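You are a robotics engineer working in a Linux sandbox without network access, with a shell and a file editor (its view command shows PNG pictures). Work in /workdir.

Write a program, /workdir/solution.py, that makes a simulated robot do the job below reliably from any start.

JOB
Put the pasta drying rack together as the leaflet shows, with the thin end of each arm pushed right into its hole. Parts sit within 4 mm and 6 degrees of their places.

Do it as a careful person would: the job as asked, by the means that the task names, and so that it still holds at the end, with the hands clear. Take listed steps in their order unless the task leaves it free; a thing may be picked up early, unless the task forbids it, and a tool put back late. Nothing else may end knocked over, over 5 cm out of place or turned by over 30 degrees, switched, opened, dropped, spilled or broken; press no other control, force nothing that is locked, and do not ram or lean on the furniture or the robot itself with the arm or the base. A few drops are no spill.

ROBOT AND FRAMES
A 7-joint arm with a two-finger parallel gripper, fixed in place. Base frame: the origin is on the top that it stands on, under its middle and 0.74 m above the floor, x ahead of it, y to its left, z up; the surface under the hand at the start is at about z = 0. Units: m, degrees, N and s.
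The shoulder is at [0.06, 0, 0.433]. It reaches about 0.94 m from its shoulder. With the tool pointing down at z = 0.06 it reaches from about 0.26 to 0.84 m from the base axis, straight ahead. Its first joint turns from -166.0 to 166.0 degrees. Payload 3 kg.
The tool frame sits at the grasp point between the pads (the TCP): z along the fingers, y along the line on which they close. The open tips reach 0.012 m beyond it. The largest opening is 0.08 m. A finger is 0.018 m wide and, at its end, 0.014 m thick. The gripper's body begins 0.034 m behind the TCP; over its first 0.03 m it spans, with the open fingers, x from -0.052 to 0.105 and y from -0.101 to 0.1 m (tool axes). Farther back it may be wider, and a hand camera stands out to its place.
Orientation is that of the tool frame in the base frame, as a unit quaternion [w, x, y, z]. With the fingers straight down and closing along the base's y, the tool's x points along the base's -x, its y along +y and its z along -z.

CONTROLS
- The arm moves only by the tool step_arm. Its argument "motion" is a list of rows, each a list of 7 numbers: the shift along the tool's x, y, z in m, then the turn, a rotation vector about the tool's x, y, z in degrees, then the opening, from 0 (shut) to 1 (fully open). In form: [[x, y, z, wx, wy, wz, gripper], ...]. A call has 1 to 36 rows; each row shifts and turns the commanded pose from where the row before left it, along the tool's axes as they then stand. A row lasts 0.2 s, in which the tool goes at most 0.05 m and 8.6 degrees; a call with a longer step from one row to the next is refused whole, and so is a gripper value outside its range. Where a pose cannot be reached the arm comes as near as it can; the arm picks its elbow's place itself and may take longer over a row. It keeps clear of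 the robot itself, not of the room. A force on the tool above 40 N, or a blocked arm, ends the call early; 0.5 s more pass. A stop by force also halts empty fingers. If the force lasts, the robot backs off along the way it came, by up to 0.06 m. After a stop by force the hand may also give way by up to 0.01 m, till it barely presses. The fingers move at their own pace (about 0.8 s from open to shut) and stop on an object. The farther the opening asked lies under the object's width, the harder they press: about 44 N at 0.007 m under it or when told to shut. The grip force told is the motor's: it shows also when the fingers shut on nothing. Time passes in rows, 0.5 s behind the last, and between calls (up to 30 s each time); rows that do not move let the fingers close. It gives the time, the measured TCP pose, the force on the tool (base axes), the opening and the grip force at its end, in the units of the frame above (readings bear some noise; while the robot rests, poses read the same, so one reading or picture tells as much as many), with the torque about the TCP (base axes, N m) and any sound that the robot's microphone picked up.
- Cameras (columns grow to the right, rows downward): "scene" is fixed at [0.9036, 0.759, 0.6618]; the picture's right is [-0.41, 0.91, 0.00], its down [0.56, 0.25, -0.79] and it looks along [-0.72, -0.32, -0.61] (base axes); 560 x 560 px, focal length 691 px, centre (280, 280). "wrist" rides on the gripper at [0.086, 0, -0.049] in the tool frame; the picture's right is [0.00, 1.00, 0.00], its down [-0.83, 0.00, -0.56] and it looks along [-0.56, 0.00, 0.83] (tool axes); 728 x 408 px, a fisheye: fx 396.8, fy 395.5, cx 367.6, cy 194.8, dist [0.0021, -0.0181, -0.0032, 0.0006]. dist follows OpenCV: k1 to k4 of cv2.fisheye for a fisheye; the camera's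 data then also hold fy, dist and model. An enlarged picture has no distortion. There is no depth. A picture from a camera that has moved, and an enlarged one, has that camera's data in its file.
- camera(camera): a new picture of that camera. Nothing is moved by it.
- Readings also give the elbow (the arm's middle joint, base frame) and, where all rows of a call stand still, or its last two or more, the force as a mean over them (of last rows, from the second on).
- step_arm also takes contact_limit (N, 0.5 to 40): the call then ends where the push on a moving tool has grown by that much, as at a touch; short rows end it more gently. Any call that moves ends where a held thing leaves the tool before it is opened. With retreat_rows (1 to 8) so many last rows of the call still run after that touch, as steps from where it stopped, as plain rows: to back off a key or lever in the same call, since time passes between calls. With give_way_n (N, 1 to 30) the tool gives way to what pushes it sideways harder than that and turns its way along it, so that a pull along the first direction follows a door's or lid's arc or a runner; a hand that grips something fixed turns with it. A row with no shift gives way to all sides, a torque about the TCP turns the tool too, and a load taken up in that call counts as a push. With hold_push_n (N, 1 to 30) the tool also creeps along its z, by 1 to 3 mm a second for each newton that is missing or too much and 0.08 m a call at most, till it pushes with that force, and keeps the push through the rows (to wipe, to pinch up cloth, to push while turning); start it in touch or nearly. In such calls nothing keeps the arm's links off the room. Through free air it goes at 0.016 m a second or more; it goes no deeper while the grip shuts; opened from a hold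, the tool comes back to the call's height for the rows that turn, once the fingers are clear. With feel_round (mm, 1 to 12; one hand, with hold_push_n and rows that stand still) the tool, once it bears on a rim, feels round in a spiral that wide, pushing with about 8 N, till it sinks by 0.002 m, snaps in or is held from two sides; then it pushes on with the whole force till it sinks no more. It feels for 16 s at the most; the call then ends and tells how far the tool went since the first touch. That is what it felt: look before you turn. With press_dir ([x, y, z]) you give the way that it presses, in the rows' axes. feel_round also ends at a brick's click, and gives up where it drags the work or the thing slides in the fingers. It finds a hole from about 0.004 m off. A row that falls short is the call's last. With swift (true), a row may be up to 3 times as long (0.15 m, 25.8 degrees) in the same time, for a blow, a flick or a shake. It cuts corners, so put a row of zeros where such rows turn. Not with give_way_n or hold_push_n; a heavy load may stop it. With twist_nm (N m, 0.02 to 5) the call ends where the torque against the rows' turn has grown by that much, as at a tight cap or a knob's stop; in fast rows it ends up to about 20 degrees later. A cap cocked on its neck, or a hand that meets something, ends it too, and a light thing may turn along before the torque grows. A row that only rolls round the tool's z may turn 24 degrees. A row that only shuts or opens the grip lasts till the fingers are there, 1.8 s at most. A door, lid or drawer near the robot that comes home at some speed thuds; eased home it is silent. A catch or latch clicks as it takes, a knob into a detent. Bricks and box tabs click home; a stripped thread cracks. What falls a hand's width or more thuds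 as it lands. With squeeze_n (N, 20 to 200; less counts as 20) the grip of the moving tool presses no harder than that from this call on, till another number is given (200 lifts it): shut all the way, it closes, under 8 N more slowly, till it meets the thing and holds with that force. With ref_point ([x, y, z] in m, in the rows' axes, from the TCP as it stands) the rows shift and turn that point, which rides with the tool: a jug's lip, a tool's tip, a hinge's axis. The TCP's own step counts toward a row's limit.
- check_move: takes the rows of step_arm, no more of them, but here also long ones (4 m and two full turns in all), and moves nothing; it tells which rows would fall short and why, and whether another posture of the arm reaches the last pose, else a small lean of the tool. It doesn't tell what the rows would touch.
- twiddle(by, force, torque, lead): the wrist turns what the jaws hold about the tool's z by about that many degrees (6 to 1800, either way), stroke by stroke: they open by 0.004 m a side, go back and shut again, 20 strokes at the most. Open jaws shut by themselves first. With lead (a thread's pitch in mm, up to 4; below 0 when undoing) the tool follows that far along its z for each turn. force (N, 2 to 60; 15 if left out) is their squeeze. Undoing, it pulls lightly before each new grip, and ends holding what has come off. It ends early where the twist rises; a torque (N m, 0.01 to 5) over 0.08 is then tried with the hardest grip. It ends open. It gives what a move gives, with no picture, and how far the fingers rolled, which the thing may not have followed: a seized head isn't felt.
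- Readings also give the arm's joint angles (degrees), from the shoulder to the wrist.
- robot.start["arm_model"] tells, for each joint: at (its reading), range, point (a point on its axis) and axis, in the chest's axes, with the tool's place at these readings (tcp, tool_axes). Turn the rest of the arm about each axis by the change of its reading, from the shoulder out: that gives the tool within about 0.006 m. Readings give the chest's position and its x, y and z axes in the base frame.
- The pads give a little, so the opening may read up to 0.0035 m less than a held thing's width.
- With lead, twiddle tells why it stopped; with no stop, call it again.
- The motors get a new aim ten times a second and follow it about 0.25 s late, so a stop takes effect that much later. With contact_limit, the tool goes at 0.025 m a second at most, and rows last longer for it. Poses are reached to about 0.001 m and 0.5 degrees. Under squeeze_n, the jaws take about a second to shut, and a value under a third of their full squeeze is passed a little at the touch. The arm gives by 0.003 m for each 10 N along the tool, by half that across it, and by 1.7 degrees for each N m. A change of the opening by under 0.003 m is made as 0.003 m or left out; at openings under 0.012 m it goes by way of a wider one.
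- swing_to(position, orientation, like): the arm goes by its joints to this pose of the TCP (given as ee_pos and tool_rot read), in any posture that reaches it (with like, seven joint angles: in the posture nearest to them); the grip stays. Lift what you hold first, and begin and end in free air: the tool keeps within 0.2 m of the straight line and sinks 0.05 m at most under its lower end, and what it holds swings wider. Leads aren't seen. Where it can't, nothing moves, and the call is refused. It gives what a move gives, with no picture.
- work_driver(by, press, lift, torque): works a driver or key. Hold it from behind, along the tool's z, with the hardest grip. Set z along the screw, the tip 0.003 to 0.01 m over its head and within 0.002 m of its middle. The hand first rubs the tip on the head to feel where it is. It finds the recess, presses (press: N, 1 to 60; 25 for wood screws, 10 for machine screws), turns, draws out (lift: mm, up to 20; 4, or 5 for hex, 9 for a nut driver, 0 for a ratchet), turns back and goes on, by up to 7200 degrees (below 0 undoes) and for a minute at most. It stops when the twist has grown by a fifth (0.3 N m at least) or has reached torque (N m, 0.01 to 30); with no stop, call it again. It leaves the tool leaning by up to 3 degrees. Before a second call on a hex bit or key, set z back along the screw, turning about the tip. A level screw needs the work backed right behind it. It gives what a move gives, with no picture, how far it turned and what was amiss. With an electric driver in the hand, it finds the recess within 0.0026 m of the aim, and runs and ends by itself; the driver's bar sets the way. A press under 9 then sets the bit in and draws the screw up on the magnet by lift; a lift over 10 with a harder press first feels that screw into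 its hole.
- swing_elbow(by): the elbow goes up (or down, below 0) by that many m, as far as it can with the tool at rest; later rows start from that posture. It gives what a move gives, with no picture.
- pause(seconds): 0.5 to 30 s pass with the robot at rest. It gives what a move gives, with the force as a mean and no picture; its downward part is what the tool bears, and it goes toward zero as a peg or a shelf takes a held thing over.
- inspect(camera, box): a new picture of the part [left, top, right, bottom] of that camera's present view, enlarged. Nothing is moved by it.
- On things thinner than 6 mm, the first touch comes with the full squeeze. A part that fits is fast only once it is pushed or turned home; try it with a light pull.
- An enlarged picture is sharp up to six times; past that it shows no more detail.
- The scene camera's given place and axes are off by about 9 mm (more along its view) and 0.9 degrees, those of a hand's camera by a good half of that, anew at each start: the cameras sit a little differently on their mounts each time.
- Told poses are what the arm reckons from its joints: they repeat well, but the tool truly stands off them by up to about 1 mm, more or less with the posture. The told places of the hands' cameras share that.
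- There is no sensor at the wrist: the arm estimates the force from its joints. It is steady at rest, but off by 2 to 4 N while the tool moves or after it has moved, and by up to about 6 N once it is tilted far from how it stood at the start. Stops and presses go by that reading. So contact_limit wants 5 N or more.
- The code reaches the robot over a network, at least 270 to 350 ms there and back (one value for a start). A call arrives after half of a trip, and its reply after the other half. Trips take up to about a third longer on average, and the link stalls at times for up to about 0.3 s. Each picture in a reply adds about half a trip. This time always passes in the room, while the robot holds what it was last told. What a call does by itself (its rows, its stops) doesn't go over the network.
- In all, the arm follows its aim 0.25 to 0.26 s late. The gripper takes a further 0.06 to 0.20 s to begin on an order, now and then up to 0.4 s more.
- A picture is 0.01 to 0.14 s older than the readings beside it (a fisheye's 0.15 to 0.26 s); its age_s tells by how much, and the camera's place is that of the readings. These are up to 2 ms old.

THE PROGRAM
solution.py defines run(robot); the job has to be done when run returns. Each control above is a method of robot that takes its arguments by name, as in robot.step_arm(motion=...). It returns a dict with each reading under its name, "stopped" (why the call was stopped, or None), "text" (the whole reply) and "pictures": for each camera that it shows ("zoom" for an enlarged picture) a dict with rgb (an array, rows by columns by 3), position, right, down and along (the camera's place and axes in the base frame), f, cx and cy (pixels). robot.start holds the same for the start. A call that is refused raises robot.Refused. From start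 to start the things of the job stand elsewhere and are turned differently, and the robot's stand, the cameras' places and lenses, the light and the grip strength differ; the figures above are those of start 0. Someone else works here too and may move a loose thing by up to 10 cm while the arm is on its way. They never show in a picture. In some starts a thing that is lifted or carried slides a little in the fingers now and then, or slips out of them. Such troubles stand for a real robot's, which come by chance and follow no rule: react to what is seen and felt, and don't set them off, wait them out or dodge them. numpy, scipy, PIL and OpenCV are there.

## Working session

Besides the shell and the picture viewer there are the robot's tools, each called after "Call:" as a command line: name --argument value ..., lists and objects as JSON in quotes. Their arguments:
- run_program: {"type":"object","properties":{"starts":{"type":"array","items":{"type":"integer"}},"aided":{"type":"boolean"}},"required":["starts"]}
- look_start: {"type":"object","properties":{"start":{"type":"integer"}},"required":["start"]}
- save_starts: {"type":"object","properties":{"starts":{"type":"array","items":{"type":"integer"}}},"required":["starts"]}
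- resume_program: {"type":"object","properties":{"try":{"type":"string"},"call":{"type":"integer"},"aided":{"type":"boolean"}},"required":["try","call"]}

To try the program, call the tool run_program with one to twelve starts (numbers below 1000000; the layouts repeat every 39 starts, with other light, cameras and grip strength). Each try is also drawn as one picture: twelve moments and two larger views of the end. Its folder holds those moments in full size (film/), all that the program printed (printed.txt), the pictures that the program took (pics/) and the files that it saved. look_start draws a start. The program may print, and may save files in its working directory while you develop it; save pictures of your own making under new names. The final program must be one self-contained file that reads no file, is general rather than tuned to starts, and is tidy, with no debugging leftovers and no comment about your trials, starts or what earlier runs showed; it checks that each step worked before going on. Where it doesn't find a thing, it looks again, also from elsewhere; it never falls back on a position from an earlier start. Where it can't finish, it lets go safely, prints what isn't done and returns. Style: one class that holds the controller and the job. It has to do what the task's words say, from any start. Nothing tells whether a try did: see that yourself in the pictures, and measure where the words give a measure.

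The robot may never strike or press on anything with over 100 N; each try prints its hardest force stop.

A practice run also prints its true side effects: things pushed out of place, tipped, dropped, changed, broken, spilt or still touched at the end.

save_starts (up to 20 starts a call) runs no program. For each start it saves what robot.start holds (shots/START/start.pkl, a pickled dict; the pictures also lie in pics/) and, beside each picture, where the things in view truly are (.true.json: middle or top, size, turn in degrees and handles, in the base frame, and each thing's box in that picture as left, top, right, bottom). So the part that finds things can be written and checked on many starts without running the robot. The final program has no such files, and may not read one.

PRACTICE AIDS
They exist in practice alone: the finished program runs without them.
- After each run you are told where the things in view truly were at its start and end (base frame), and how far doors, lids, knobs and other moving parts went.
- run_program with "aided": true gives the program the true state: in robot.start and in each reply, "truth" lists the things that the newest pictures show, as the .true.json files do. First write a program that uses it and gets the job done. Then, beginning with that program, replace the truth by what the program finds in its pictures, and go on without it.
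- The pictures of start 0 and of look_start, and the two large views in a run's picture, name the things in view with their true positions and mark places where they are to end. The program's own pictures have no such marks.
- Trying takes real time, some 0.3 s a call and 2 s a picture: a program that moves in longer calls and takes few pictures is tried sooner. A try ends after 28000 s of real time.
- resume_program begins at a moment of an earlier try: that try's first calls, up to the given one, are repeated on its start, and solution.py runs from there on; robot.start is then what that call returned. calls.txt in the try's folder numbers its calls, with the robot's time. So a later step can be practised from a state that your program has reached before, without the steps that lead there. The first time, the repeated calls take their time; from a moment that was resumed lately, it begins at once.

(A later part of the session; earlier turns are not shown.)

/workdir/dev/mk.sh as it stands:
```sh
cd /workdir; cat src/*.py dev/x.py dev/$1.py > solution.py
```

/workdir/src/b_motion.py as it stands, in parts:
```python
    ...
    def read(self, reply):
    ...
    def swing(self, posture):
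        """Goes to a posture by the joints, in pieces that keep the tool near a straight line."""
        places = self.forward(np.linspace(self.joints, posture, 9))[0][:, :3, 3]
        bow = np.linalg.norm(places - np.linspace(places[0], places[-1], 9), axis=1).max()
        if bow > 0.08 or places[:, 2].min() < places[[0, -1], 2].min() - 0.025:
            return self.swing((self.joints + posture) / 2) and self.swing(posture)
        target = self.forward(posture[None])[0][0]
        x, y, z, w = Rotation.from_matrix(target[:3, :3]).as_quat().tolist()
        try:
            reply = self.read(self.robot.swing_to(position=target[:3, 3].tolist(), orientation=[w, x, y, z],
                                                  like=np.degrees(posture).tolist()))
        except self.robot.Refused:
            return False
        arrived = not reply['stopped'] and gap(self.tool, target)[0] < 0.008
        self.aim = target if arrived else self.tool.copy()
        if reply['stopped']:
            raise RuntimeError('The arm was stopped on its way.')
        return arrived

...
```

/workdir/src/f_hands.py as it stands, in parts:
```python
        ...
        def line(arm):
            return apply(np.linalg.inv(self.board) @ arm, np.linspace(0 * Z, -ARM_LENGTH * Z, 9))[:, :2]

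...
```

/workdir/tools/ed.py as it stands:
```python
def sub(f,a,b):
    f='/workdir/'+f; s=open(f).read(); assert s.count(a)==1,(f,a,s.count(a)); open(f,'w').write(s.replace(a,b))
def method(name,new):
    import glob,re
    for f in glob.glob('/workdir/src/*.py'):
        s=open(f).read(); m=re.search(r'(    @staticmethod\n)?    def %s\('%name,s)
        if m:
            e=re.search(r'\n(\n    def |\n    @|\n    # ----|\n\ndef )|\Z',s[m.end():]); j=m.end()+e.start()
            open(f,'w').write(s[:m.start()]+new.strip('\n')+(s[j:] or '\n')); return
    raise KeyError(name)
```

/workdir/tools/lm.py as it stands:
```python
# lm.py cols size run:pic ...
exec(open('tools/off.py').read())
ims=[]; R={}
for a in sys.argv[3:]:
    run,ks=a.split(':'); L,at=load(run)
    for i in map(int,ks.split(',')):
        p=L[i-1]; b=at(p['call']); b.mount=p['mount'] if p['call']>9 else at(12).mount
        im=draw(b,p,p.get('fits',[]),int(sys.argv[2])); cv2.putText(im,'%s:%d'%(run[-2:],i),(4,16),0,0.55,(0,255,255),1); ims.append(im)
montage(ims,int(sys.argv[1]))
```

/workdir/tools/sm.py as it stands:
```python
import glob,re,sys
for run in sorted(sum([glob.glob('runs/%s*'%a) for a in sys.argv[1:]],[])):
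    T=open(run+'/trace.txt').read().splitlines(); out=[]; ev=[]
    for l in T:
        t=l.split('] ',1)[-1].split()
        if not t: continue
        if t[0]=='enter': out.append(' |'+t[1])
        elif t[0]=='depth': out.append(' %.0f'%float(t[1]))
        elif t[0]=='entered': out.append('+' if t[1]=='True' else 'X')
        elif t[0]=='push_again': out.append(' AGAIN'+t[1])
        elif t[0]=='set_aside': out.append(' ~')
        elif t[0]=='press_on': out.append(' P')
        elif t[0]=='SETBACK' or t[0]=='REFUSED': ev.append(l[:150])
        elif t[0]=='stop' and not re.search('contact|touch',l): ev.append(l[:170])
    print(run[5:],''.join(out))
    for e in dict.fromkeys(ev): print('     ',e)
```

```bash
cd /workdir && cat > /tmp/e.py <<'EOF'
exec(open('tools/ed.py').read())
sub('src/b_motion.py',"""        \"\"\"Goes to a posture by the joints, in pieces that keep the tool near a straight line.\"\"\"""","""        \"\"\"Goes to a posture by the joints, in pieces that keep the tool near a straight line and turn it little.\"\"\"""")
sub('src/b_motion.py',"""        if bow > 0.08 or places[:, 2].min() < places[[0, -1], 2].min() - 0.025:""","""        dip = places[[0, -1], 2].min() - places[:, 2].min()
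        if bow > 0.08 or dip > 0.025 or np.abs(posture - self.joints).max() > 2.4:""")
EOF
python3 /tmp/e.py; grep -n "slipped" runs/0[12]*/trace.txt | cut -c1-150; for r in 41 45 52 53; do grep -B8 -A3 "slipped" runs/023_start$r/trace.txt | grep -v "fit " | cut -c1-200; echo; done
```

```text
runs/023_start41/trace.txt:31:[53 117s p13] SETBACK The arm slipped out of the fingers.
runs/023_start45/trace.txt:123:[181 412s p39] SETBACK The arm slipped out of the fingers.
runs/023_start52/trace.txt:85:[146 324s p28] SETBACK The arm slipped out of the fingers.
runs/023_start53/trace.txt:100:[154 342s p32] SETBACK The arm slipped out of the fingers.
runs/023_start53/trace.txt:161:[213 474s p45] SETBACK The arm slipped out of the fingers.
runs/023_start53/trace.txt:186:[242 540s p51] SETBACK The arm slipped out of the fingers.
runs/023_start53/trace.txt:206:[263 590s p56] SETBACK The arm slipped out of the fingers.
[43 93s p11] check_rack
[45 95s p12]    plan [-0.14 -0.05]>2 [ 0.15 -0.04]>4 [ 0.24 -0.04]>6 [ 0.19 -0.04]>0 [-0.19 -0.04]>1 [-0.23 -0.05]>7 [ 0.28 -0.04]>5* [-0.28 -0.05]>3
[45 95s p12] take_hold arm
[52 115s p13]    held True 0.0085 [154.   0.  37.   0.  80.   0.] [ 0.28 -0.04  0.03]
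[53 117s p13]    stop stopped in row 5: the held thing left the tool; the commanded pose is  z 92.7 F [0.7, 1.4, -0.4] w 0.0 
[53 117s p13] SETBACK The arm slipped out of the fingers.
[53 117s p13] take_stock
[61 129s p16] check_rack

[173 391s p38]    arm 3 out 0.0 sup 0.99
[173 391s p38]    plan [ 0.18 -0.26]>1 [-0.06 -0.32]>7 [-0.23 -0.04]>5
[173 391s p38] take_hold arm
[179 408s p39]    held True 0.0086 [63.  0. 31.  0. 72.  0.] [ 0.18 -0.26  0.01]
[180 410s p39] mount_arm
[181 412s p39]    stop the held thing left the tool; the commanded pose is now the measured o z 229.4 F [0.7, 0.4, 1.0] w 0.0 
[181 412s p39] SETBACK The arm slipped out of the fingers.
[181 412s p39] take_stock
[191 426s p42] check_rack

[138 306s p27]    stop stopped in row 9: the force on the tool changed by as much as was aske z 37.6 F [1.1, 0.1, 2.1] w 0.0085 
[140 309s p27]    plan [-0.15 -0.05]>2 [-0.19 -0.05]>6 [ 0.19 -0.04]>4 [ 0.24 -0.04]>0 [-0.18 -0.26]>3 [-0.28 -0.05]>5* [ 0.06 -0.32]>1 [-0.24 -0.04]>7
[140 309s p27] take_hold arm
[145 322s p28]    held True 0.0085 [-59.   0. -20. 154.   0. -93.] [-0.28 -0.04  0.03]
[146 324s p28]    stop stopped in row 5: the held thing left the tool; the commanded pose is  z 91.2 F [-0.6, -0.4, 0.8] w 0.0 
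[146 324s p28] SETBACK The arm slipped out of the fingers.
[146 324s p28] take_stock
[156 339s p31] check_rack

[145 319s p31]    arm 6 out 1.1 sup 0.98
[145 319s p31]    plan [ 0.19 -0.04]>0 [ 0.24 -0.04]>5 [-0.18 -0.26]>3 [ 0.28 -0.04]>7 [ 0.   -0.32]>1
[145 319s p31] take_hold arm
[152 337s p32]    held True 0.0088 [65.  0.  7.  0. 86.  0.] [ 0.19 -0.04  0.03]
[153 339s p32] mount_arm
[154 342s p32]    stop the held thing left the tool; the commanded pose is now the measured o z 307.2 F [-0.5, -0.5, -0.3] w 0.0 ['heard: thud']
[154 342s p32] SETBACK The arm slipped out of the fingers.
[154 342s p32] take_stock
[163 358s p35] check_rack
--
[205 454s p44]    held False 0.0222 None [-0.18 -0.26  0.01]
[205 454s p44] take_hold arm
[205 454s p44]    held False 0.0222 None [-0.18 -0.26  0.01]
[205 454s p44] take_hold arm
[212 471s p45]    held True 0.009 [63.  0. 31.  0. 72.  0.] [-0.   -0.32  0.01]
[213 474s p45]    stop stopped in row 5: the held thing left the tool; the commanded pose is  z 70.1 F [1.0, 0.4, -0.9] w 0.0 
[213 474s p45] SETBACK The arm slipped out of the fingers.
[213 474s p45] take_stock
[223 492s p48] check_rack
--
[225 496s p49]    held False 0.0801 None [-0.18 -0.26  0.01]
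[225 496s p49] take_hold arm
[233 522s p50]    held True 0.0088 [154.   0.  37.   0.  80.   0.] [0.04 0.11 0.02]
[234 524s p50] set_aside
[242 540s p51]    stop stopped in row 5: the held thing left the tool; the commanded pose is  z 23.3 F [0.6, -0.2, 2.0] w 0.0 
[242 540s p51] SETBACK The arm slipped out of the fingers.
[242 540s p51] take_stock
[252 562s p54] check_rack
--
[254 565s p55]    stock ['foot', 'post', 'head'] 3 fixed {'head', 'post'} {0, 2, 4, 5, 6} mount [-0.2  2.6  2.6  0.1  0.   0.1]
[254 565s p55]    plan [-0.19 -0.26]>7 [-0.01 -0.32]>1 [ 0.15 -0.27]>3
[254 565s p55] take_hold arm
[261 586s p56]    held True 0.009 [63.  0. 31.  0. 72.  0.] [-0.18 -0.26  0.01]
[262 588s p56] mount_arm
[263 590s p56]    stop the held thing left the tool; the commanded pose is now the measured o z 223.7 F [0.4, 0.1, -0.6] w 0.0 ['heard: thud']
[263 590s p56] SETBACK The arm slipped out of the fingers.
[263 590s p56] take_stock
[273 607s p59] check_rack
```

```bash
cd /workdir && sh dev/mk.sh full
```

```text
(no output)
```

Call:
run_program --starts '[53,57,58,59,60,61,62,63,65,66,67,68]' --aided true

```text
start 53: the program ran to its end; ended at 634 s after 270 calls; force stops 0; side effects: none; picture: runs/031_start53/film.png
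truly, at the start (base frame, m): rack foot middle [0.242, 0.535, 0.029], turned -87.0 degrees; rack post middle [0.389, 0.712, 0.025], turned 2.0 degrees; rack head middle [0.4, 0.372, 0.036], turned -75.0 degrees; rack arm middle [0.24, 0.679, 0.029], turned -177.0 degrees; rack arm middle [0.238, 0.724, 0.029], turned -177.0 degrees; rack arm middle [0.236, 0.769, 0.029], turned -177.0 degrees; rack arm middle [0.234, 0.814, 0.029], turned -177.0 degrees; rack arm middle [0.254, 0.39, 0.029], turned -177.0 degrees; rack arm middle [0.256, 0.345, 0.029], turned -177.0 degrees; rack arm middle [0.258, 0.3, 0.029], turned -177.0 degrees; rack arm middle [0.26, 0.255, 0.029], turned -177.0 degrees; drying rack board middle [0.292, 0.537, 0.014], turned -87.0 degrees
truly, at the end (base frame, m): rack foot middle [0.242, 0.535, 0.029], turned -87.0 degrees; rack post middle [0.242, 0.535, 0.136], turned -177.0 degrees; rack head middle [0.242, 0.535, 0.25], turned -87.0 degrees; rack arm middle [0.339, 0.541, 0.262], turned 4.0 degrees; rack arm middle [0.144, 0.531, 0.262], turned -177.0 degrees; rack arm middle [0.314, 0.469, 0.262], turned -42.0 degrees; rack arm middle [0.169, 0.6, 0.262], turned 138.0 degrees; rack arm middle [0.237, 0.632, 0.262], turned 93.0 degrees; rack arm middle [0.249, 0.437, 0.262], turned -86.0 degrees; rack arm middle [0.175, 0.463, 0.262], turned -133.0 degrees; rack arm middle [0.307, 0.608, 0.262], turned 48.0 degrees; drying rack board middle [0.292, 0.537, 0.014], turned -87.0 degrees
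[180] The head isn't where it was.
The rack is put together.
refused [] calls 270 time 633.5 cpu 109

start 57: the program ran to its end; ended at 584 s after 249 calls; force stops 0; side effects: none; picture: runs/031_start57/film.png
truly, at the start (base frame, m): rack foot middle [0.236, 0.495, 0.029], turned 177.0 degrees; rack post middle [0.405, 0.681, 0.025], turned 3.0 degrees; rack head middle [0.445, 0.368, 0.036], turned -175.0 degrees; rack arm middle [0.255, 0.651, 0.029], turned -179.0 degrees; rack arm middle [0.254, 0.696, 0.029], turned -179.0 degrees; rack arm middle [0.253, 0.741, 0.029], turned -179.0 degrees; rack arm middle [0.252, 0.786, 0.029], turned -179.0 degrees; rack arm middle [0.263, 0.361, 0.029], turned -179.0 degrees; rack arm middle [0.264, 0.316, 0.029], turned -179.0 degrees; rack arm middle [0.265, 0.271, 0.029], turned -179.0 degrees; rack arm middle [0.266, 0.226, 0.029], turned -179.0 degrees
truly, at the end (base frame, m): rack foot middle [0.236, 0.495, 0.029], turned 177.0 degrees; rack post middle [0.236, 0.495, 0.136], turned 177.0 degrees; rack head middle [0.236, 0.495, 0.25], turned 177.0 degrees; rack arm middle [0.334, 0.491, 0.262], turned -3.0 degrees; rack arm middle [0.242, 0.593, 0.262], turned 87.0 degrees; rack arm middle [0.139, 0.5, 0.262], turned 177.0 degrees; rack arm middle [0.234, 0.397, 0.262], turned -91.0 degrees; rack arm middle [0.172, 0.569, 0.262], turned 131.0 degrees; rack arm middle [0.163, 0.43, 0.262], turned -139.0 degrees; rack arm middle [0.309, 0.56, 0.262], turned 42.0 degrees; rack arm middle [0.301, 0.422, 0.262], turned -49.0 degrees; drying rack board middle [0.304, 0.508, 0.014], turned -89.0 degrees
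[17] The post slipped out of the fingers.
The rack is put together.
refused [] calls 249 time 583.4 cpu 98

start 58: the program ran to its end; ended at 621 s after 255 calls; force stops 0; side effects: none; picture: runs/031_start58/film.png
truly, at the start (base frame, m): rack foot middle [0.554, 0.196, 0.029], turned -1.0 degrees; rack post middle [0.387, 0.355, 0.025], turned 87.0 degrees; rack head middle [0.69, 0.364, 0.036], turned -79.0 degrees; rack arm middle [0.41, 0.204, 0.029], turned -91.0 degrees; rack arm middle [0.365, 0.205, 0.029], turned -91.0 degrees; rack arm middle [0.32, 0.206, 0.029], turned -91.0 degrees; rack arm middle [0.275, 0.207, 0.029], turned -91.0 degrees; rack arm middle [0.7, 0.198, 0.029], turned -91.0 degrees; rack arm middle [0.745, 0.197, 0.029], turned -91.0 degrees; rack arm middle [0.789, 0.196, 0.029], turned -91.0 degrees; rack arm middle [0.834, 0.195, 0.029], turned -91.0 degrees; drying rack leaflet middle [0.3, 0.53, 0.133], turned 0.0 degrees
truly, at the end (base frame, m): rack foot middle [0.554, 0.196, 0.029], turned -1.0 degrees; rack post middle [0.554, 0.196, 0.136], turned 89.0 degrees; rack head middle [0.554, 0.196, 0.25], turned -91.0 degrees; rack arm middle [0.555, 0.294, 0.262], turned 89.0 degrees; rack arm middle [0.624, 0.264, 0.262], turned 43.0 degrees; rack arm middle [0.482, 0.13, 0.262], turned -137.0 degrees; rack arm middle [0.621, 0.126, 0.262], turned -46.0 degrees; rack arm middle [0.652, 0.194, 0.262], turned -2.0 degrees; rack arm middle [0.552, 0.099, 0.262], turned -91.0 degrees; rack arm middle [0.455, 0.198, 0.262], turned 179.0 degrees; rack arm middle [0.486, 0.267, 0.262], turned 134.0 degrees; drying rack board middle [0.555, 0.246, 0.014], turned -1.0 degrees
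[32] The head isn't where it was.
The rack is put together.
refused [] calls 255 time 620.6 cpu 104

start 59: the program ran to its end; ended at 576 s after 248 calls; force stops 0; side effects: none; picture: runs/031_start59/film.png
truly, at the start (base frame, m): rack foot middle [0.255, 0.5, 0.029], turned -90.0 degrees; rack post middle [0.41, 0.67, 0.025], turned 2.0 degrees; rack head middle [0.401, 0.271, 0.036], turned 110.0 degrees; rack arm middle [0.26, 0.644, 0.029], turned 180.0 degrees; rack arm middle [0.26, 0.689, 0.029], turned 180.0 degrees; rack arm middle [0.26, 0.734, 0.029], turned 180.0 degrees; rack arm middle [0.26, 0.779, 0.029], turned 180.0 degrees; rack arm middle [0.26, 0.354, 0.029], turned 180.0 degrees; rack arm middle [0.26, 0.309, 0.029], turned 180.0 degrees; rack arm middle [0.26, 0.264, 0.029], turned 180.0 degrees; rack arm middle [0.26, 0.219, 0.029], turned 180.0 degrees; drying rack board middle [0.305, 0.5, 0.014], turned -90.0 degrees
truly, at the end (base frame, m): rack foot middle [0.255, 0.5, 0.029], turned -90.0 degrees; rack post middle [0.255, 0.5, 0.136], turned 180.0 degrees; rack head middle [0.255, 0.5, 0.25], turned 90.0 degrees; rack arm middle [0.157, 0.501, 0.262], turned 179.0 degrees; rack arm middle [0.353, 0.501, 0.262], turned 0.0 degrees; rack arm middle [0.185, 0.569, 0.262], turned 135.0 degrees; rack arm middle [0.324, 0.431, 0.262], turned -45.0 degrees; rack arm middle [0.255, 0.598, 0.262], turned 90.0 degrees; rack arm middle [0.253, 0.402, 0.262], turned -92.0 degrees; rack arm middle [0.186, 0.431, 0.262], turned -135.0 degrees; rack arm middle [0.324, 0.57, 0.262], turned 45.0 degrees; drying rack board middle [0.305, 0.5, 0.014], turned -90.0 degrees
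The rack is put together.
refused [] calls 248 time 575.2 cpu 109

start 60: the program ran to its end; ended at 644 s after 267 calls; force stops 0; side effects: none; picture: runs/031_start60/film.png
truly, at the start (base frame, m): rack foot middle [0.482, -0.266, 0.029], turned -48.0 degrees; rack post middle [0.482, -0.036, 0.025], turned 35.0 degrees; rack head middle [0.599, -0.162, 0.036], turned -74.0 degrees; rack arm middle [0.388, -0.156, 0.029], turned -138.0 degrees; rack arm middle [0.358, -0.122, 0.029], turned -138.0 degrees; rack arm middle [0.328, -0.089, 0.029], turned -138.0 degrees; rack arm middle [0.298, -0.056, 0.029], turned -138.0 degrees; rack arm middle [0.583, -0.371, 0.029], turned -138.0 degrees; rack arm middle [0.614, -0.404, 0.029], turned -138.0 degrees; rack arm middle [0.644, -0.437, 0.029], turned -138.0 degrees; rack arm middle [0.674, -0.471, 0.029], turned -138.0 degrees; drying rack leaflet middle [0.551, 0.127, 0.133], turned -45.0 degrees; drying rack board middle [0.519, -0.232, 0.014], turned -48.0 degrees
truly, at the end (base frame, m): rack foot middle [0.482, -0.266, 0.029], turned -48.0 degrees; rack post middle [0.482, -0.266, 0.136], turned 42.0 degrees; rack head middle [0.482, -0.266, 0.25], turned -138.0 degrees; rack arm middle [0.384, -0.26, 0.262], turned 177.0 degrees; rack arm middle [0.476, -0.364, 0.262], turned -93.0 degrees; rack arm middle [0.579, -0.273, 0.262], turned -4.0 degrees; rack arm middle [0.488, -0.169, 0.262], turned 86.0 degrees; rack arm middle [0.555, -0.201, 0.262], turned 42.0 degrees; rack arm middle [0.418, -0.191, 0.262], turned 130.0 degrees; rack arm middle [0.408, -0.33, 0.262], turned -139.0 degrees; rack arm middle [0.547, -0.338, 0.262], turned -48.0 degrees; drying rack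 board middle [0.519, -0.233, 0.014], turned -48.0 degrees
The rack is put together.
refused [] calls 267 time 643.2 cpu 120

start 61: the program ran to its end; ended at 690 s after 291 calls; force stops 0; side effects: none; picture: runs/031_start61/film.png
truly, at the start (base frame, m): rack foot middle [0.526, 0.242, 0.029], turned 1.0 degrees; rack post middle [0.354, 0.395, 0.025], turned 86.0 degrees; rack head middle [0.598, 0.403, 0.036], turned 168.0 degrees; rack arm middle [0.382, 0.245, 0.029], turned -89.0 degrees; rack arm middle [0.337, 0.244, 0.029], turned -89.0 degrees; rack arm middle [0.292, 0.244, 0.029], turned -89.0 degrees; rack arm middle [0.247, 0.243, 0.029], turned -89.0 degrees; rack arm middle [0.672, 0.248, 0.029], turned -89.0 degrees; rack arm middle [0.717, 0.249, 0.029], turned -89.0 degrees; rack arm middle [0.762, 0.249, 0.029], turned -89.0 degrees; rack arm middle [0.807, 0.25, 0.029], turned -89.0 degrees
truly, at the end (base frame, m): rack foot middle [0.526, 0.241, 0.029], turned 1.0 degrees; rack post middle [0.526, 0.241, 0.136], turned 1.0 degrees; rack head middle [0.526, 0.241, 0.25], turned -179.0 degrees; rack arm middle [0.428, 0.238, 0.262], turned -179.0 degrees; rack arm middle [0.593, 0.311, 0.262], turned 46.0 degrees; rack arm middle [0.455, 0.308, 0.262], turned 136.0 degrees; rack arm middle [0.458, 0.17, 0.262], turned -134.0 degrees; rack arm middle [0.525, 0.339, 0.262], turned 90.0 degrees; rack arm middle [0.528, 0.142, 0.262], turned -89.0 degrees; rack arm middle [0.624, 0.243, 0.262], turned 2.0 degrees; rack arm middle [0.596, 0.172, 0.262], turned -45.0 degrees; drying rack board middle [0.526, 0.292, 0.014], turned 1.0 degrees
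[42] The post didn't stay in its place.
[156] The arm slipped out of the fingers.
The rack is put together.
refused [] calls 291 time 689.7 cpu 128

start 62: the program ran to its end; ended at 689 s after 284 calls; force stops 0; side effects: none; picture: runs/031_start62/film.png
truly, at the start (base frame, m): rack foot middle [0.6, 0.152, 0.029], turned 1.0 degrees; rack post middle [0.428, 0.304, 0.025], turned 88.0 degrees; rack head middle [0.715, 0.31, 0.036], turned 127.0 degrees; rack arm middle [0.456, 0.155, 0.029], turned -89.0 degrees; rack arm middle [0.411, 0.154, 0.029], turned -89.0 degrees; rack arm middle [0.366, 0.153, 0.029], turned -89.0 degrees; rack arm middle [0.321, 0.153, 0.029], turned -89.0 degrees; rack arm middle [0.746, 0.16, 0.029], turned -89.0 degrees; rack arm middle [0.791, 0.16, 0.029], turned -89.0 degrees; rack arm middle [0.836, 0.161, 0.029], turned -89.0 degrees; rack arm middle [0.881, 0.162, 0.029], turned -89.0 degrees; drying rack leaflet middle [0.271, 0.478, 0.133], turned -1.0 degrees
truly, at the end (base frame, m): rack foot middle [0.6, 0.152, 0.029], turned 1.0 degrees; rack post middle [0.601, 0.152, 0.136], turned 91.0 degrees; rack head middle [0.6, 0.152, 0.25], turned 91.0 degrees; rack arm middle [0.598, 0.25, 0.262], turned 91.0 degrees; rack arm middle [0.53, 0.22, 0.262], turned 136.0 degrees; rack arm middle [0.533, 0.081, 0.262], turned -134.0 degrees; rack arm middle [0.671, 0.084, 0.262], turned -44.0 degrees; rack arm middle [0.698, 0.154, 0.262], turned 1.0 degrees; rack arm middle [0.503, 0.152, 0.262], turned -180.0 degrees; rack arm middle [0.668, 0.223, 0.262], turned 46.0 degrees; rack arm middle [0.601, 0.054, 0.262], turned -89.0 degrees; drying rack board middle [0.6, 0.202, 0.014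], turned 1.0 degrees
[149] The arm slipped out of the fingers.
The rack is put together.
refused [] calls 284 time 688.3 cpu 140

start 63: the program ran to its end; ended at 584 s after 256 calls; force stops 0; side effects: none; picture: runs/031_start63/film.png
truly, at the start (base frame, m): rack foot middle [0.485, 0.206, 0.029], turned -132.0 degrees; rack post middle [0.714, 0.23, 0.025], turned -46.0 degrees; rack head middle [0.547, 0.048, 0.036], turned 112.0 degrees; rack arm middle [0.585, 0.311, 0.029], turned 138.0 degrees; rack arm middle [0.615, 0.344, 0.029], turned 138.0 degrees; rack arm middle [0.645, 0.378, 0.029], turned 138.0 degrees; rack arm middle [0.675, 0.412, 0.029], turned 138.0 degrees; rack arm middle [0.392, 0.095, 0.029], turned 138.0 degrees; rack arm middle [0.362, 0.061, 0.029], turned 138.0 degrees; rack arm middle [0.332, 0.027, 0.029], turned 138.0 degrees; rack arm middle [0.302, -0.006, 0.029], turned 138.0 degrees; drying rack board middle [0.523, 0.173, 0.014], turned -132.0 degrees
truly, at the end (base frame, m): rack foot middle [0.485, 0.206, 0.029], turned -132.0 degrees; rack post middle [0.485, 0.206, 0.136], turned 138.0 degrees; rack head middle [0.485, 0.207, 0.25], turned 138.0 degrees; rack arm middle [0.557, 0.14, 0.262], turned -43.0 degrees; rack arm middle [0.552, 0.278, 0.262], turned 47.0 degrees; rack arm middle [0.48, 0.304, 0.262], turned 93.0 degrees; rack arm middle [0.489, 0.109, 0.262], turned -88.0 degrees; rack arm middle [0.42, 0.134, 0.262], turned -132.0 degrees; rack arm middle [0.412, 0.271, 0.262], turned 138.0 degrees; rack arm middle [0.388, 0.2, 0.262], turned -176.0 degrees; rack arm middle [0.583, 0.209, 0.262], turned 1.0 degrees; drying rack board middle [0.522, 0.173, 0.014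], turned -132.0 degrees
[86] The head isn't where it was.
The rack is put together.
refused [] calls 256 time 583.4 cpu 96

start 65: the program ran to its end; ended at 650 s after 270 calls; force stops 0; side effects: none; picture: runs/031_start65/film.png
truly, at the start (base frame, m): rack foot middle [0.158, -0.49, 0.029], turned 102.0 degrees; rack post middle [0.282, -0.325, 0.025], turned -42.0 degrees; rack head middle [0.325, -0.566, 0.036], turned -91.0 degrees; rack arm middle [0.133, -0.357, 0.029], turned -177.0 degrees; rack arm middle [0.131, -0.312, 0.029], turned -177.0 degrees; rack arm middle [0.129, -0.267, 0.029], turned -177.0 degrees; rack arm middle [0.127, -0.222, 0.029], turned -177.0 degrees; rack arm middle [0.146, -0.647, 0.029], turned -177.0 degrees; rack arm middle [0.148, -0.692, 0.029], turned -177.0 degrees; rack arm middle [0.15, -0.737, 0.029], turned -177.0 degrees; rack arm middle [0.153, -0.782, 0.029], turned -177.0 degrees; drying rack board middle [0.185, -0.499, 0.014], turned -87.0 degrees; drying rack leaflet middle [0.474, -0.278, 0.133], turned -92.0 degrees; green t-shirt middle [0.483, -0.69, 0.032], its own corners (two of the hem, then the upper outer ends) [[0.404, -0.695, 0.001], [0.476, -0.686, 0.001], [0.533, -0.789, 0.001], [0.429, -0.614, 0.001]], the middle of its top edge [0.567, -0.713, 0.005], 21% lying open
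truly, at the end (base frame, m): rack foot middle [0.158, -0.49, 0.029], turned 102.0 degrees; rack post middle [0.158, -0.49, 0.136], turned 12.0 degrees; rack head middle [0.158, -0.49, 0.25], turned -78.0 degrees; rack arm middle [0.254, -0.47, 0.262], turned 12.0 degrees; rack arm middle [0.062, -0.51, 0.262], turned -168.0 degrees; rack arm middle [0.24, -0.543, 0.262], turned -33.0 degrees; rack arm middle [0.075, -0.436, 0.262], turned 147.0 degrees; rack arm middle [0.211, -0.408, 0.262], turned 56.0 degrees; rack arm middle [0.179, -0.585, 0.262], turned -78.0 degrees; rack arm middle [0.137, -0.394, 0.262], turned 102.0 degrees; rack arm middle [0.104, -0.572, 0.262], turned -123.0 degrees; drying rack board middle [0.185, -0.499, 0.014], turned -87.0 degrees
The rack is put together.
refused [] calls 270 time 649.8 cpu 128

start 66: the program ran to its end; ended at 562 s after 230 calls; force stops 0; side effects: none; picture: runs/031_start66/film.png
truly, at the start (base frame, m): rack foot middle [0.533, 0.201, 0.029], turned 0.0 degrees; rack post middle [0.363, 0.356, 0.025], turned 92.0 degrees; rack head middle [0.758, 0.354, 0.036], turned -154.0 degrees; rack arm middle [0.388, 0.206, 0.029], turned -90.0 degrees; rack arm middle [0.343, 0.206, 0.029], turned -90.0 degrees; rack arm middle [0.298, 0.206, 0.029], turned -90.0 degrees; rack arm middle [0.253, 0.207, 0.029], turned -90.0 degrees; rack arm middle [0.678, 0.206, 0.029], turned -90.0 degrees; rack arm middle [0.723, 0.206, 0.029], turned -90.0 degrees; rack arm middle [0.768, 0.206, 0.029], turned -90.0 degrees; rack arm middle [0.813, 0.205, 0.029], turned -90.0 degrees
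truly, at the end (base frame, m): rack foot middle [0.533, 0.201, 0.029], turned 0.0 degrees; rack post middle [0.533, 0.201, 0.136], turned 90.0 degrees; rack head middle [0.532, 0.201, 0.25], turned -180.0 degrees; rack arm middle [0.435, 0.202, 0.262], turned 179.0 degrees; rack arm middle [0.601, 0.271, 0.262], turned 46.0 degrees; rack arm middle [0.464, 0.27, 0.262], turned 134.0 degrees; rack arm middle [0.463, 0.132, 0.262], turned -136.0 degrees; rack arm middle [0.533, 0.299, 0.262], turned 90.0 degrees; rack arm middle [0.532, 0.103, 0.262], turned -90.0 degrees; rack arm middle [0.63, 0.202, 0.262], turned 0.0 degrees; rack arm middle [0.601, 0.131, 0.262], turned -46.0 degrees; drying rack board middle [0.533, 0.251, 0.014], turned 0.0 degrees
The rack is put together.
refused [] calls 230 time 561.7 cpu 107

start 67: the program ran to its end; ended at 639 s after 272 calls; force stops 0; side effects: none; picture: runs/031_start67/film.png
truly, at the start (base frame, m): rack foot middle [0.549, 0.286, 0.029], turned -131.0 degrees; rack post middle [0.778, 0.31, 0.025], turned -47.0 degrees; rack head middle [0.647, 0.144, 0.036], turned -69.0 degrees; rack arm middle [0.649, 0.39, 0.029], turned 139.0 degrees; rack arm middle [0.678, 0.424, 0.029], turned 139.0 degrees; rack arm middle [0.708, 0.458, 0.029], turned 139.0 degrees; rack arm middle [0.738, 0.492, 0.029], turned 139.0 degrees; rack arm middle [0.457, 0.173, 0.029], turned 139.0 degrees; rack arm middle [0.427, 0.139, 0.029], turned 139.0 degrees; rack arm middle [0.397, 0.106, 0.029], turned 139.0 degrees; rack arm middle [0.367, 0.072, 0.029], turned 139.0 degrees; drying rack board middle [0.587, 0.252, 0.014], turned -131.0 degrees; green t-shirt middle [0.666, -0.088, 0.032],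 its own corners (two of the hem, then the upper outer ends) [[0.607, -0.035, 0.001], [0.664, -0.08, 0.001], [0.632, -0.192, 0.001], [0.682, 0.005, 0.001]], the middle of its top edge [0.71, -0.163, 0.005], 21% lying open
truly, at the end (base frame, m): rack foot middle [0.549, 0.286, 0.029], turned -131.0 degrees; rack post middle [0.549, 0.286, 0.136], turned 139.0 degrees; rack head middle [0.549, 0.286, 0.25], turned -41.0 degrees; rack arm middle [0.615, 0.358, 0.262], turned 47.0 degrees; rack arm middle [0.623, 0.221, 0.262], turned -41.0 degrees; rack arm middle [0.451, 0.279, 0.262], turned -176.0 degrees; rack arm middle [0.544, 0.384, 0.262], turned 93.0 degrees; rack arm middle [0.482, 0.214, 0.262], turned -133.0 degrees; rack arm middle [0.476, 0.351, 0.262], turned 137.0 degrees; rack arm middle [0.646, 0.292, 0.262], turned 3.0 degrees; rack arm middle [0.556, 0.188, 0.262], turned -86.0 degrees; drying rack board middle [0.587, 0.252, 0.014], turned -131.0 degrees
[14] The post isn't where it was.
[74] The arm slipped out of the fingers.
The rack is put together.
refused [] calls 272 time 638.9 cpu 121

start 68: the program ran to its end; ended at 545 s after 232 calls; force stops 0; side effects: none; picture: runs/031_start68/film.png
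truly, at the start (base frame, m): rack foot middle [0.547, 0.192, 0.029], turned 4.0 degrees; rack post middle [0.368, 0.336, 0.025], turned 86.0 degrees; rack head middle [0.532, 0.321, 0.036], turned 93.0 degrees; rack arm middle [0.403, 0.188, 0.029], turned -86.0 degrees; rack arm middle [0.358, 0.185, 0.029], turned -86.0 degrees; rack arm middle [0.313, 0.182, 0.029], turned -86.0 degrees; rack arm middle [0.268, 0.179, 0.029], turned -86.0 degrees; rack arm middle [0.692, 0.206, 0.029], turned -86.0 degrees; rack arm middle [0.737, 0.208, 0.029], turned -86.0 degrees; rack arm middle [0.782, 0.211, 0.029], turned -86.0 degrees; rack arm middle [0.827, 0.214, 0.029], turned -86.0 degrees; drying rack board middle [0.544, 0.241, 0.014], turned 4.0 degrees
truly, at the end (base frame, m): rack foot middle [0.547, 0.192, 0.029], turned 4.0 degrees; rack post middle [0.547, 0.192, 0.136], turned 94.0 degrees; rack head middle [0.547, 0.191, 0.25], turned -177.0 degrees; rack arm middle [0.449, 0.186, 0.262], turned -177.0 degrees; rack arm middle [0.482, 0.118, 0.262], turned -131.0 degrees; rack arm middle [0.613, 0.264, 0.262], turned 48.0 degrees; rack arm middle [0.474, 0.256, 0.262], turned 138.0 degrees; rack arm middle [0.542, 0.289, 0.262], turned 93.0 degrees; rack arm middle [0.552, 0.094, 0.262], turned -87.0 degrees; rack arm middle [0.645, 0.197, 0.262], turned 3.0 degrees; rack arm middle [0.62, 0.126, 0.262], turned -42.0 degrees; drying rack board middle [0.544, 0.241, 0.014], turned 4.0 degrees
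The rack is put together.
refused [] calls 232 time 544.9 cpu 101
```

```bash
cd /workdir && sed -i "s/not re.search('contact|touch',l)/not re.search('changed by as much',l)/" tools/sm.py; python3 tools/sm.py 031
```

```text
031_start53  P P P ~ ~ |2 8+ 17 |6 7+ 17 |4 8+ 17 |0 6+ 18 |3 |3 8+ 18 |5 6+ 16 |7 7+ 19 |1 7+ 17
      [180 424s p44] SETBACK The head isn't where it was.
031_start57  P P |0 7+ 16 AGAIN0 17 |6 2 8+ 16 18 |4 6+ 17 |2 7+ 18 |1 7+ 19 |3 8+ 18 |5 7+ 18 |7 7+ 16
      [17 45s p5]    stop stopped in row 5: the held thing left the tool; the commanded pose is  z 77.7 F [-2.4, -0.5, 0.5] w 0.0 
      [17 45s p5] SETBACK The post slipped out of the fingers.
031_start58  P P ~ |2 7+ 17 |4 7+ 17 |6 7+ 17 |0 7+ 17 |7 6+ 17 |1 6+ 16 |5 9+ 19 |3 7+ 17 AGAIN2 17
      [32 73s p9] SETBACK The head isn't where it was.
031_start59  P P P ~ ~ |2 8+ 18 |6 7+ 17 |4 8+ 17 |0 7+ 18 |3 7+ 17 |7 8+ 20 |1 7+ 17 |5 8+ 17
031_start60  P P |2 7+ 17 |4 6+ 17 |6 2 10+ 17 |0 2 10+ 17 ~ ~ |1 7+ 17 |3 7+ 18 |7 7+ 18 |5 7+ 18
031_start61  P P P ~ |6 7+ 18 |2 7+ 17 |4 8+ 17 |0 7+ 16 |1 8+ 19 |3 7+ 17 |5 7+ 18 |7 7+ 17
      [42 97s p10] SETBACK The post didn't stay in its place.
      [156 370s p38]    stop the held thing left the tool; the commanded pose is now the measured o z 304.6 F [0.0, 1.1, -0.6] w 0.0 ['heard: thud']
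      [156 370s p38] SETBACK The arm slipped out of the fingers.
031_start62  P P P ~ |2 7+ 17 ~ |4 7+ 17 |0 7+ 17 ~ |6 7+ 18 |7 6+ 17 |3 7+ 16 |1 7+ 17 |5 7+ 16
      [149 366s p35]    stop the held thing left the tool; the commanded pose is now the measured o z 340.1 F [-0.4, 1.6, -0.7] w 0.0 ['heard: thud']
      [149 366s p35] SETBACK The arm slipped out of the fingers.
031_start63  P P |2 6+ 17 |4 2 2 -15X |4 11+ 16 |6 6+ 17 |0 6+ 18 |7 7+ 18 |1 6+ 16 |3 7+ 17 |5 6+ 16 18
      [86 197s p24] SETBACK The head isn't where it was.
031_start65  P P ~ ~ ~ ~ |2 8+ 17 |6 8+ 17 |4 8+ 18 |0 8+ 17 |1 7+ 17 |3 7+ 17 |5 7+ 17 |7 7+ 17
031_start66  P P ~ |2 7+ 17 |4 7+ 17 |6 7+ 17 |0 8+ 18 |1 7+ 17 |3 7+ 18 |5 7+ 21 |7 7+ 17
031_start67  P P ~ ~ |2 8+ 17 |4 7+ 17 |6 7+ 17 |0 6+ 15 17 |1 8+ 17 |3 8+ 19 |5 7+ 17 |7 7+ 17
      [14 36s p5] SETBACK The post isn't where it was.
      [74 183s p16]    stop the held thing left the tool; the commanded pose is now the measured o z 86.2 F [0.9, -1.1, -0.8] w 0.0 
      [74 183s p16] SETBACK The arm slipped out of the fingers.
031_start68  P P |2 7+ 14 17 ~ |6 7+ 17 |0 7+ 17 |4 8+ 17 |3 7+ 18 |7 6+ 17 |1 7+ 21 |5 7+ 16
```

```bash
cd /workdir && grep -B7 -A1 "SETBACK The head" runs/031_start53/trace.txt | cut -c1-160; echo; grep -B18 -A8 "SETBACK The head" runs/031_start63/trace.txt | cut -c1-160; echo; sed -n 5,32p runs/031_start61/trace.txt | cut -c1-160; grep -B6 -A8 push_again runs/031_start5[78]/trace.txt | cut -c19-150
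```

```text
[169 401s p42]    fit look_closely arm 0.95 [-0. -0. -0. -0.  0.  0.]
[172 410s p42]    held True 0.0092 [62.  0. 24.  0. 72.  0.] [ 0.28 -0.04  0.03]
[173 411s p42] mount_arm
[178 420s p43]    fit measure_load arm 0.99 [ 0.1  0.1  0.   0.   0.9 -0. ]
[178 420s p43]    fit measure_head head 1.73 [ 0. -0.  0. -0. -0. -0.]
[178 420s p43] enter 3 0 0
[180 424s p44]    fit measure_head head 0.53 [ 0.  0. -0. -0. -0.  0.]
[180 424s p44] SETBACK The head isn't where it was.
[180 424s p44] take_stock

[66 149s p17] take_hold arm
[69 158s p18]    fit look_closely arm 0.90 [ 0.   1.3  0.8 -0.3 -0.  -0. ]
[69 158s p18]    fit look_closely arm 0.90 [ 0. -0. -0.  0. -0. -0.]
[72 167s p18]    held True 0.0088 [62.  0. 23.  0. 72.  0.] [-0.19 -0.04  0.03]
[73 169s p18] mount_arm
[76 173s p19]    fit measure_load arm 0.98 [ 0.9  0.2 -0.8 -0.1  1.4  0. ]
[76 173s p19]    fit measure_head head 1.48 [ 0.  0. -0.  0. -0. -0.]
[76 173s p19] enter 4 0 0
[78 177s p20]    fit measure_head head 0.83 [-1.5 -1.4  0.  -0.   0.   0.3]
[80 182s p21]    fit measure_head head 1.29 [ 0.  -0.   0.1  0.   0.   0. ]
[80 182s p21]    depth 1.9 tip vs rest [ -0.4   0.2 -10. ]
[82 187s p22]    fit measure_head head 1.17 [0.  0.  0.1 0.  0.  0.1]
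[82 187s p22]    depth 1.9 tip vs rest [ 1.2  0.4 -6.1]
[84 193s p23]    fit measure_head head 0.77 [-0. -0. -0. -0.  0.  0.]
[84 193s p23]    depth -15.1 tip vs rest [ -0.2   0.3 -24.2]
[85 197s p23]    entered False
[86 197s p24]    fit measure_load arm 0.96 [-0.1  0.1  0.  -0.  -0.3 -0. ]
[86 197s p24]    fit measure_head head 0.55 [ 1.4 -0.1  0.2 -0.   0.  -0.5]
[86 197s p24] SETBACK The head isn't where it was.
[86 197s p24] take_stock
[95 213s p27] check_rack
[98 218s p28]    fit measure_head head 0.46 [-0.1 -0.   0.3  0.   0.   0.1]
[98 218s p28]    fit measure_post post 0.00 [ 0. -0.  0. -0. -0.  0.]
[100 221s p29]    fit measure_head head 0.39 [ 1.2  1.2 -0.   0.   0.   0.2]
[100 221s p29]    fit measure_post post 0.00 [ 0. -0.  0. -0. -0.  0.]
[103 228s p30]    fit measure_head head 1.27 [-0. -0.  0. -0.  0.  0.]
[103 228s p30]    arm 2 out 0.0 sup 0.88

[15 38s p5]    held True 0.0257 [21.  0. 11.  0. 76.  0.] [-0.15  0.1   0.03]
[16 40s p5] mount_post
[18 43s p6]    fit measure_load post 0.86 [ 0.1  1.   0.  -0.1  0.1  0. ]
[18 43s p6]    fit mount_post foot 0.91 [-1.1 -0.2  0.1  0.   0.  -0.3]
[21 49s p7]    fit measure_load post 0.98 [-0.1  0.2  0.  -0.2  0.   0. ]
[21 49s p7] press_on
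[29 74s p7]    stop stopped in row 19: the force on the tool changed by as much as was ask z 164.7 F [-2.2, 2.3, -1.4] w 0.0257 
[32 79s p7] check_rack
[36 86s p8]    fit measure_head head 0.12 [-0.1  0.   0.2  0.  -0.   0.4]
[36 86s p8]    fit measure_post post 0.26 [-3.  -2.9 -0.  -1.   0.6  0.2]
[39 92s p9]    fit measure_head head 0.12 [ 0.1 -0.  -0.3  0.  -0.  -0.4]
[39 92s p9]    fit measure_post post 0.12 [ 3.7  2.2  0.   0.2 -0.3 -0. ]
[42 97s p10]    fit measure_head head 0.18 [-0.  -0.5 -0.   0.   0.  -0. ]
[42 97s p10]    fit measure_post post 0.12 [-3.3  0.   0.   0.   0.3  0.1]
[42 97s p10] SETBACK The post didn't stay in its place.
[42 97s p10] take_stock
[50 111s p13] check_rack
[52 115s p14]    fit measure_head head 0.17 [-0.   0.   0.1  0.  -0.   0. ]
[52 115s p14]    fit measure_post post 0.15 [ 2.8 -3.3  0.  -0.2 -0.7  0. ]
[52 115s p14]    fit take_stock head 0.85 [ 0.7 -0.9 -0.1 -0.   0.   0.7]
[52 115s p14]    fit take_stock post 0.23 [-2.5 -3.  -0.2  2.8  0.7  0. ]
[52 115s p14]    fit take_stock arm 0.87 [-0.   1.  -0.9 -0.2  0.  -0. ]
[52 115s p14]    fit take_stock arm 0.86 [-0.   1.3 -0.7 -0.3  0.   0. ]
[52 115s p14]    fit take_stock arm 0.85 [-0.   1.  -0.8 -0.2  0.   0. ]
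[52 115s p14]    fit take_stock arm 0.82 [-0.   0.8 -1.3 -0.1  0.   0. ]
[52 115s p14]    fit take_stock arm 0.92 [-0.  -1.   0.4 -0.2  0.   0. ]
[52 115s p14]    fit take_stock arm 0.94 [-0.  -0.8  0.5 -0.3  0.   0. ]
[52 115s p14]    fit take_stock arm 0.86 [-0.  -0.8  0.1 -0.3  0.   0. ]
race.txt-[84 198s p20]    entered True
race.txt-[84 198s p20] push_home 0
race.txt-[86 204s p21]    fit measure_head head 1.42 [ 0. -0. -0. -0. -0.  0.]
race.txt-[86 204s p21]    depth 15.8 tip vs rest [0.4 0.5 5.1]
race.txt-[89 209s p22]    fit measure_head head 1.61 [ 0. -0. -0. -0. -0. -0.]
race.txt-[89 209s p22]    arm 0 out 1.7 sup 0.97
race.txt:[89 209s p22] push_again 0
race.txt-[89 209s p22] take_hold arm
race.txt-[91 212s p23]    fit look_closely arm 0.84 [-0.   0.1  0.5  0.1  0.  -0. ]
race.txt-[94 220s p23]    held True 0.0092 [63.  0. 23.  0. 72.  0.] [0.02 0.03 0.26]
race.txt-[94 220s p23] push_home 0
race.txt-[96 225s p24]    fit measure_head head 1.88 [ 0.  0.  0.  0. -0.  0.]
race.txt-[96 225s p24]    depth 16.8 tip vs rest [0.4 0.3 5.7]
race.txt-[99 229s p25]    fit measure_head head 1.59 [-0. -0. -0. -0.  0. -0.]
race.txt-[99 229s p25]    arm 0 out 0.0 sup 0.98

race.txt-[243 596s p67]    arm 2 out 1.7 sup 0.95
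race.txt-[243 596s p67]    arm 3 out 0.0 sup 0.91
race.txt-[243 596s p67]    arm 4 out 0.0 sup 0.95
race.txt-[243 596s p67]    arm 5 out 0.0 sup 0.94
race.txt-[243 596s p67]    arm 6 out 0.0 sup 0.95
race.txt-[243 596s p67]    arm 7 out 0.0 sup 0.84
race.txt:[243 596s p67] push_again 2
race.txt-[243 596s p67] take_hold arm
race.txt-[245 599s p68]    fit look_closely arm 0.85 [-0.  -0.2  0.  -0.7  0.   0. ]
race.txt-[248 608s p68]    held True 0.009 [63.  0. 23.  0. 72.  0.] [-0.    0.05  0.26]
race.txt-[248 608s p68] push_home 2
race.txt-[250 612s p69]    fit measure_head head 1.85 [-0.  -0.   0.1  0.   0.   0. ]
race.txt-[250 612s p69]    depth 16.7 tip vs rest [0.3 0.  5.3]
race.txt-[253 617s p70]    fit measure_head head 1.83 [-0.  0.  0.  0.  0.  0.]
race.txt-[253 617s p70]    arm 2 out 0.8 sup 0.98
```

```bash
cd /workdir && python3 tools/lm.py 4 330 031_start53:43,44 031_start63:19,20,21,23,24,28,29,30 031_start61:7,8 && cp out/a.png out/b.png; sed -n 20,32p runs/031_start61/calls.txt
```

```text
20 48.9 s swing_to
21 49.2 s inspect
22 51.3 s step_arm
23 57.1 s step_arm
24 59.2 s step_arm
25 60.4 s step_arm
26 66.3 s step_arm
27 68.3 s step_arm
28 69.6 s step_arm
29 74.3 s step_arm
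30 75.5 s step_arm
31 77.1 s step_arm
32 79.0 s step_arm
```

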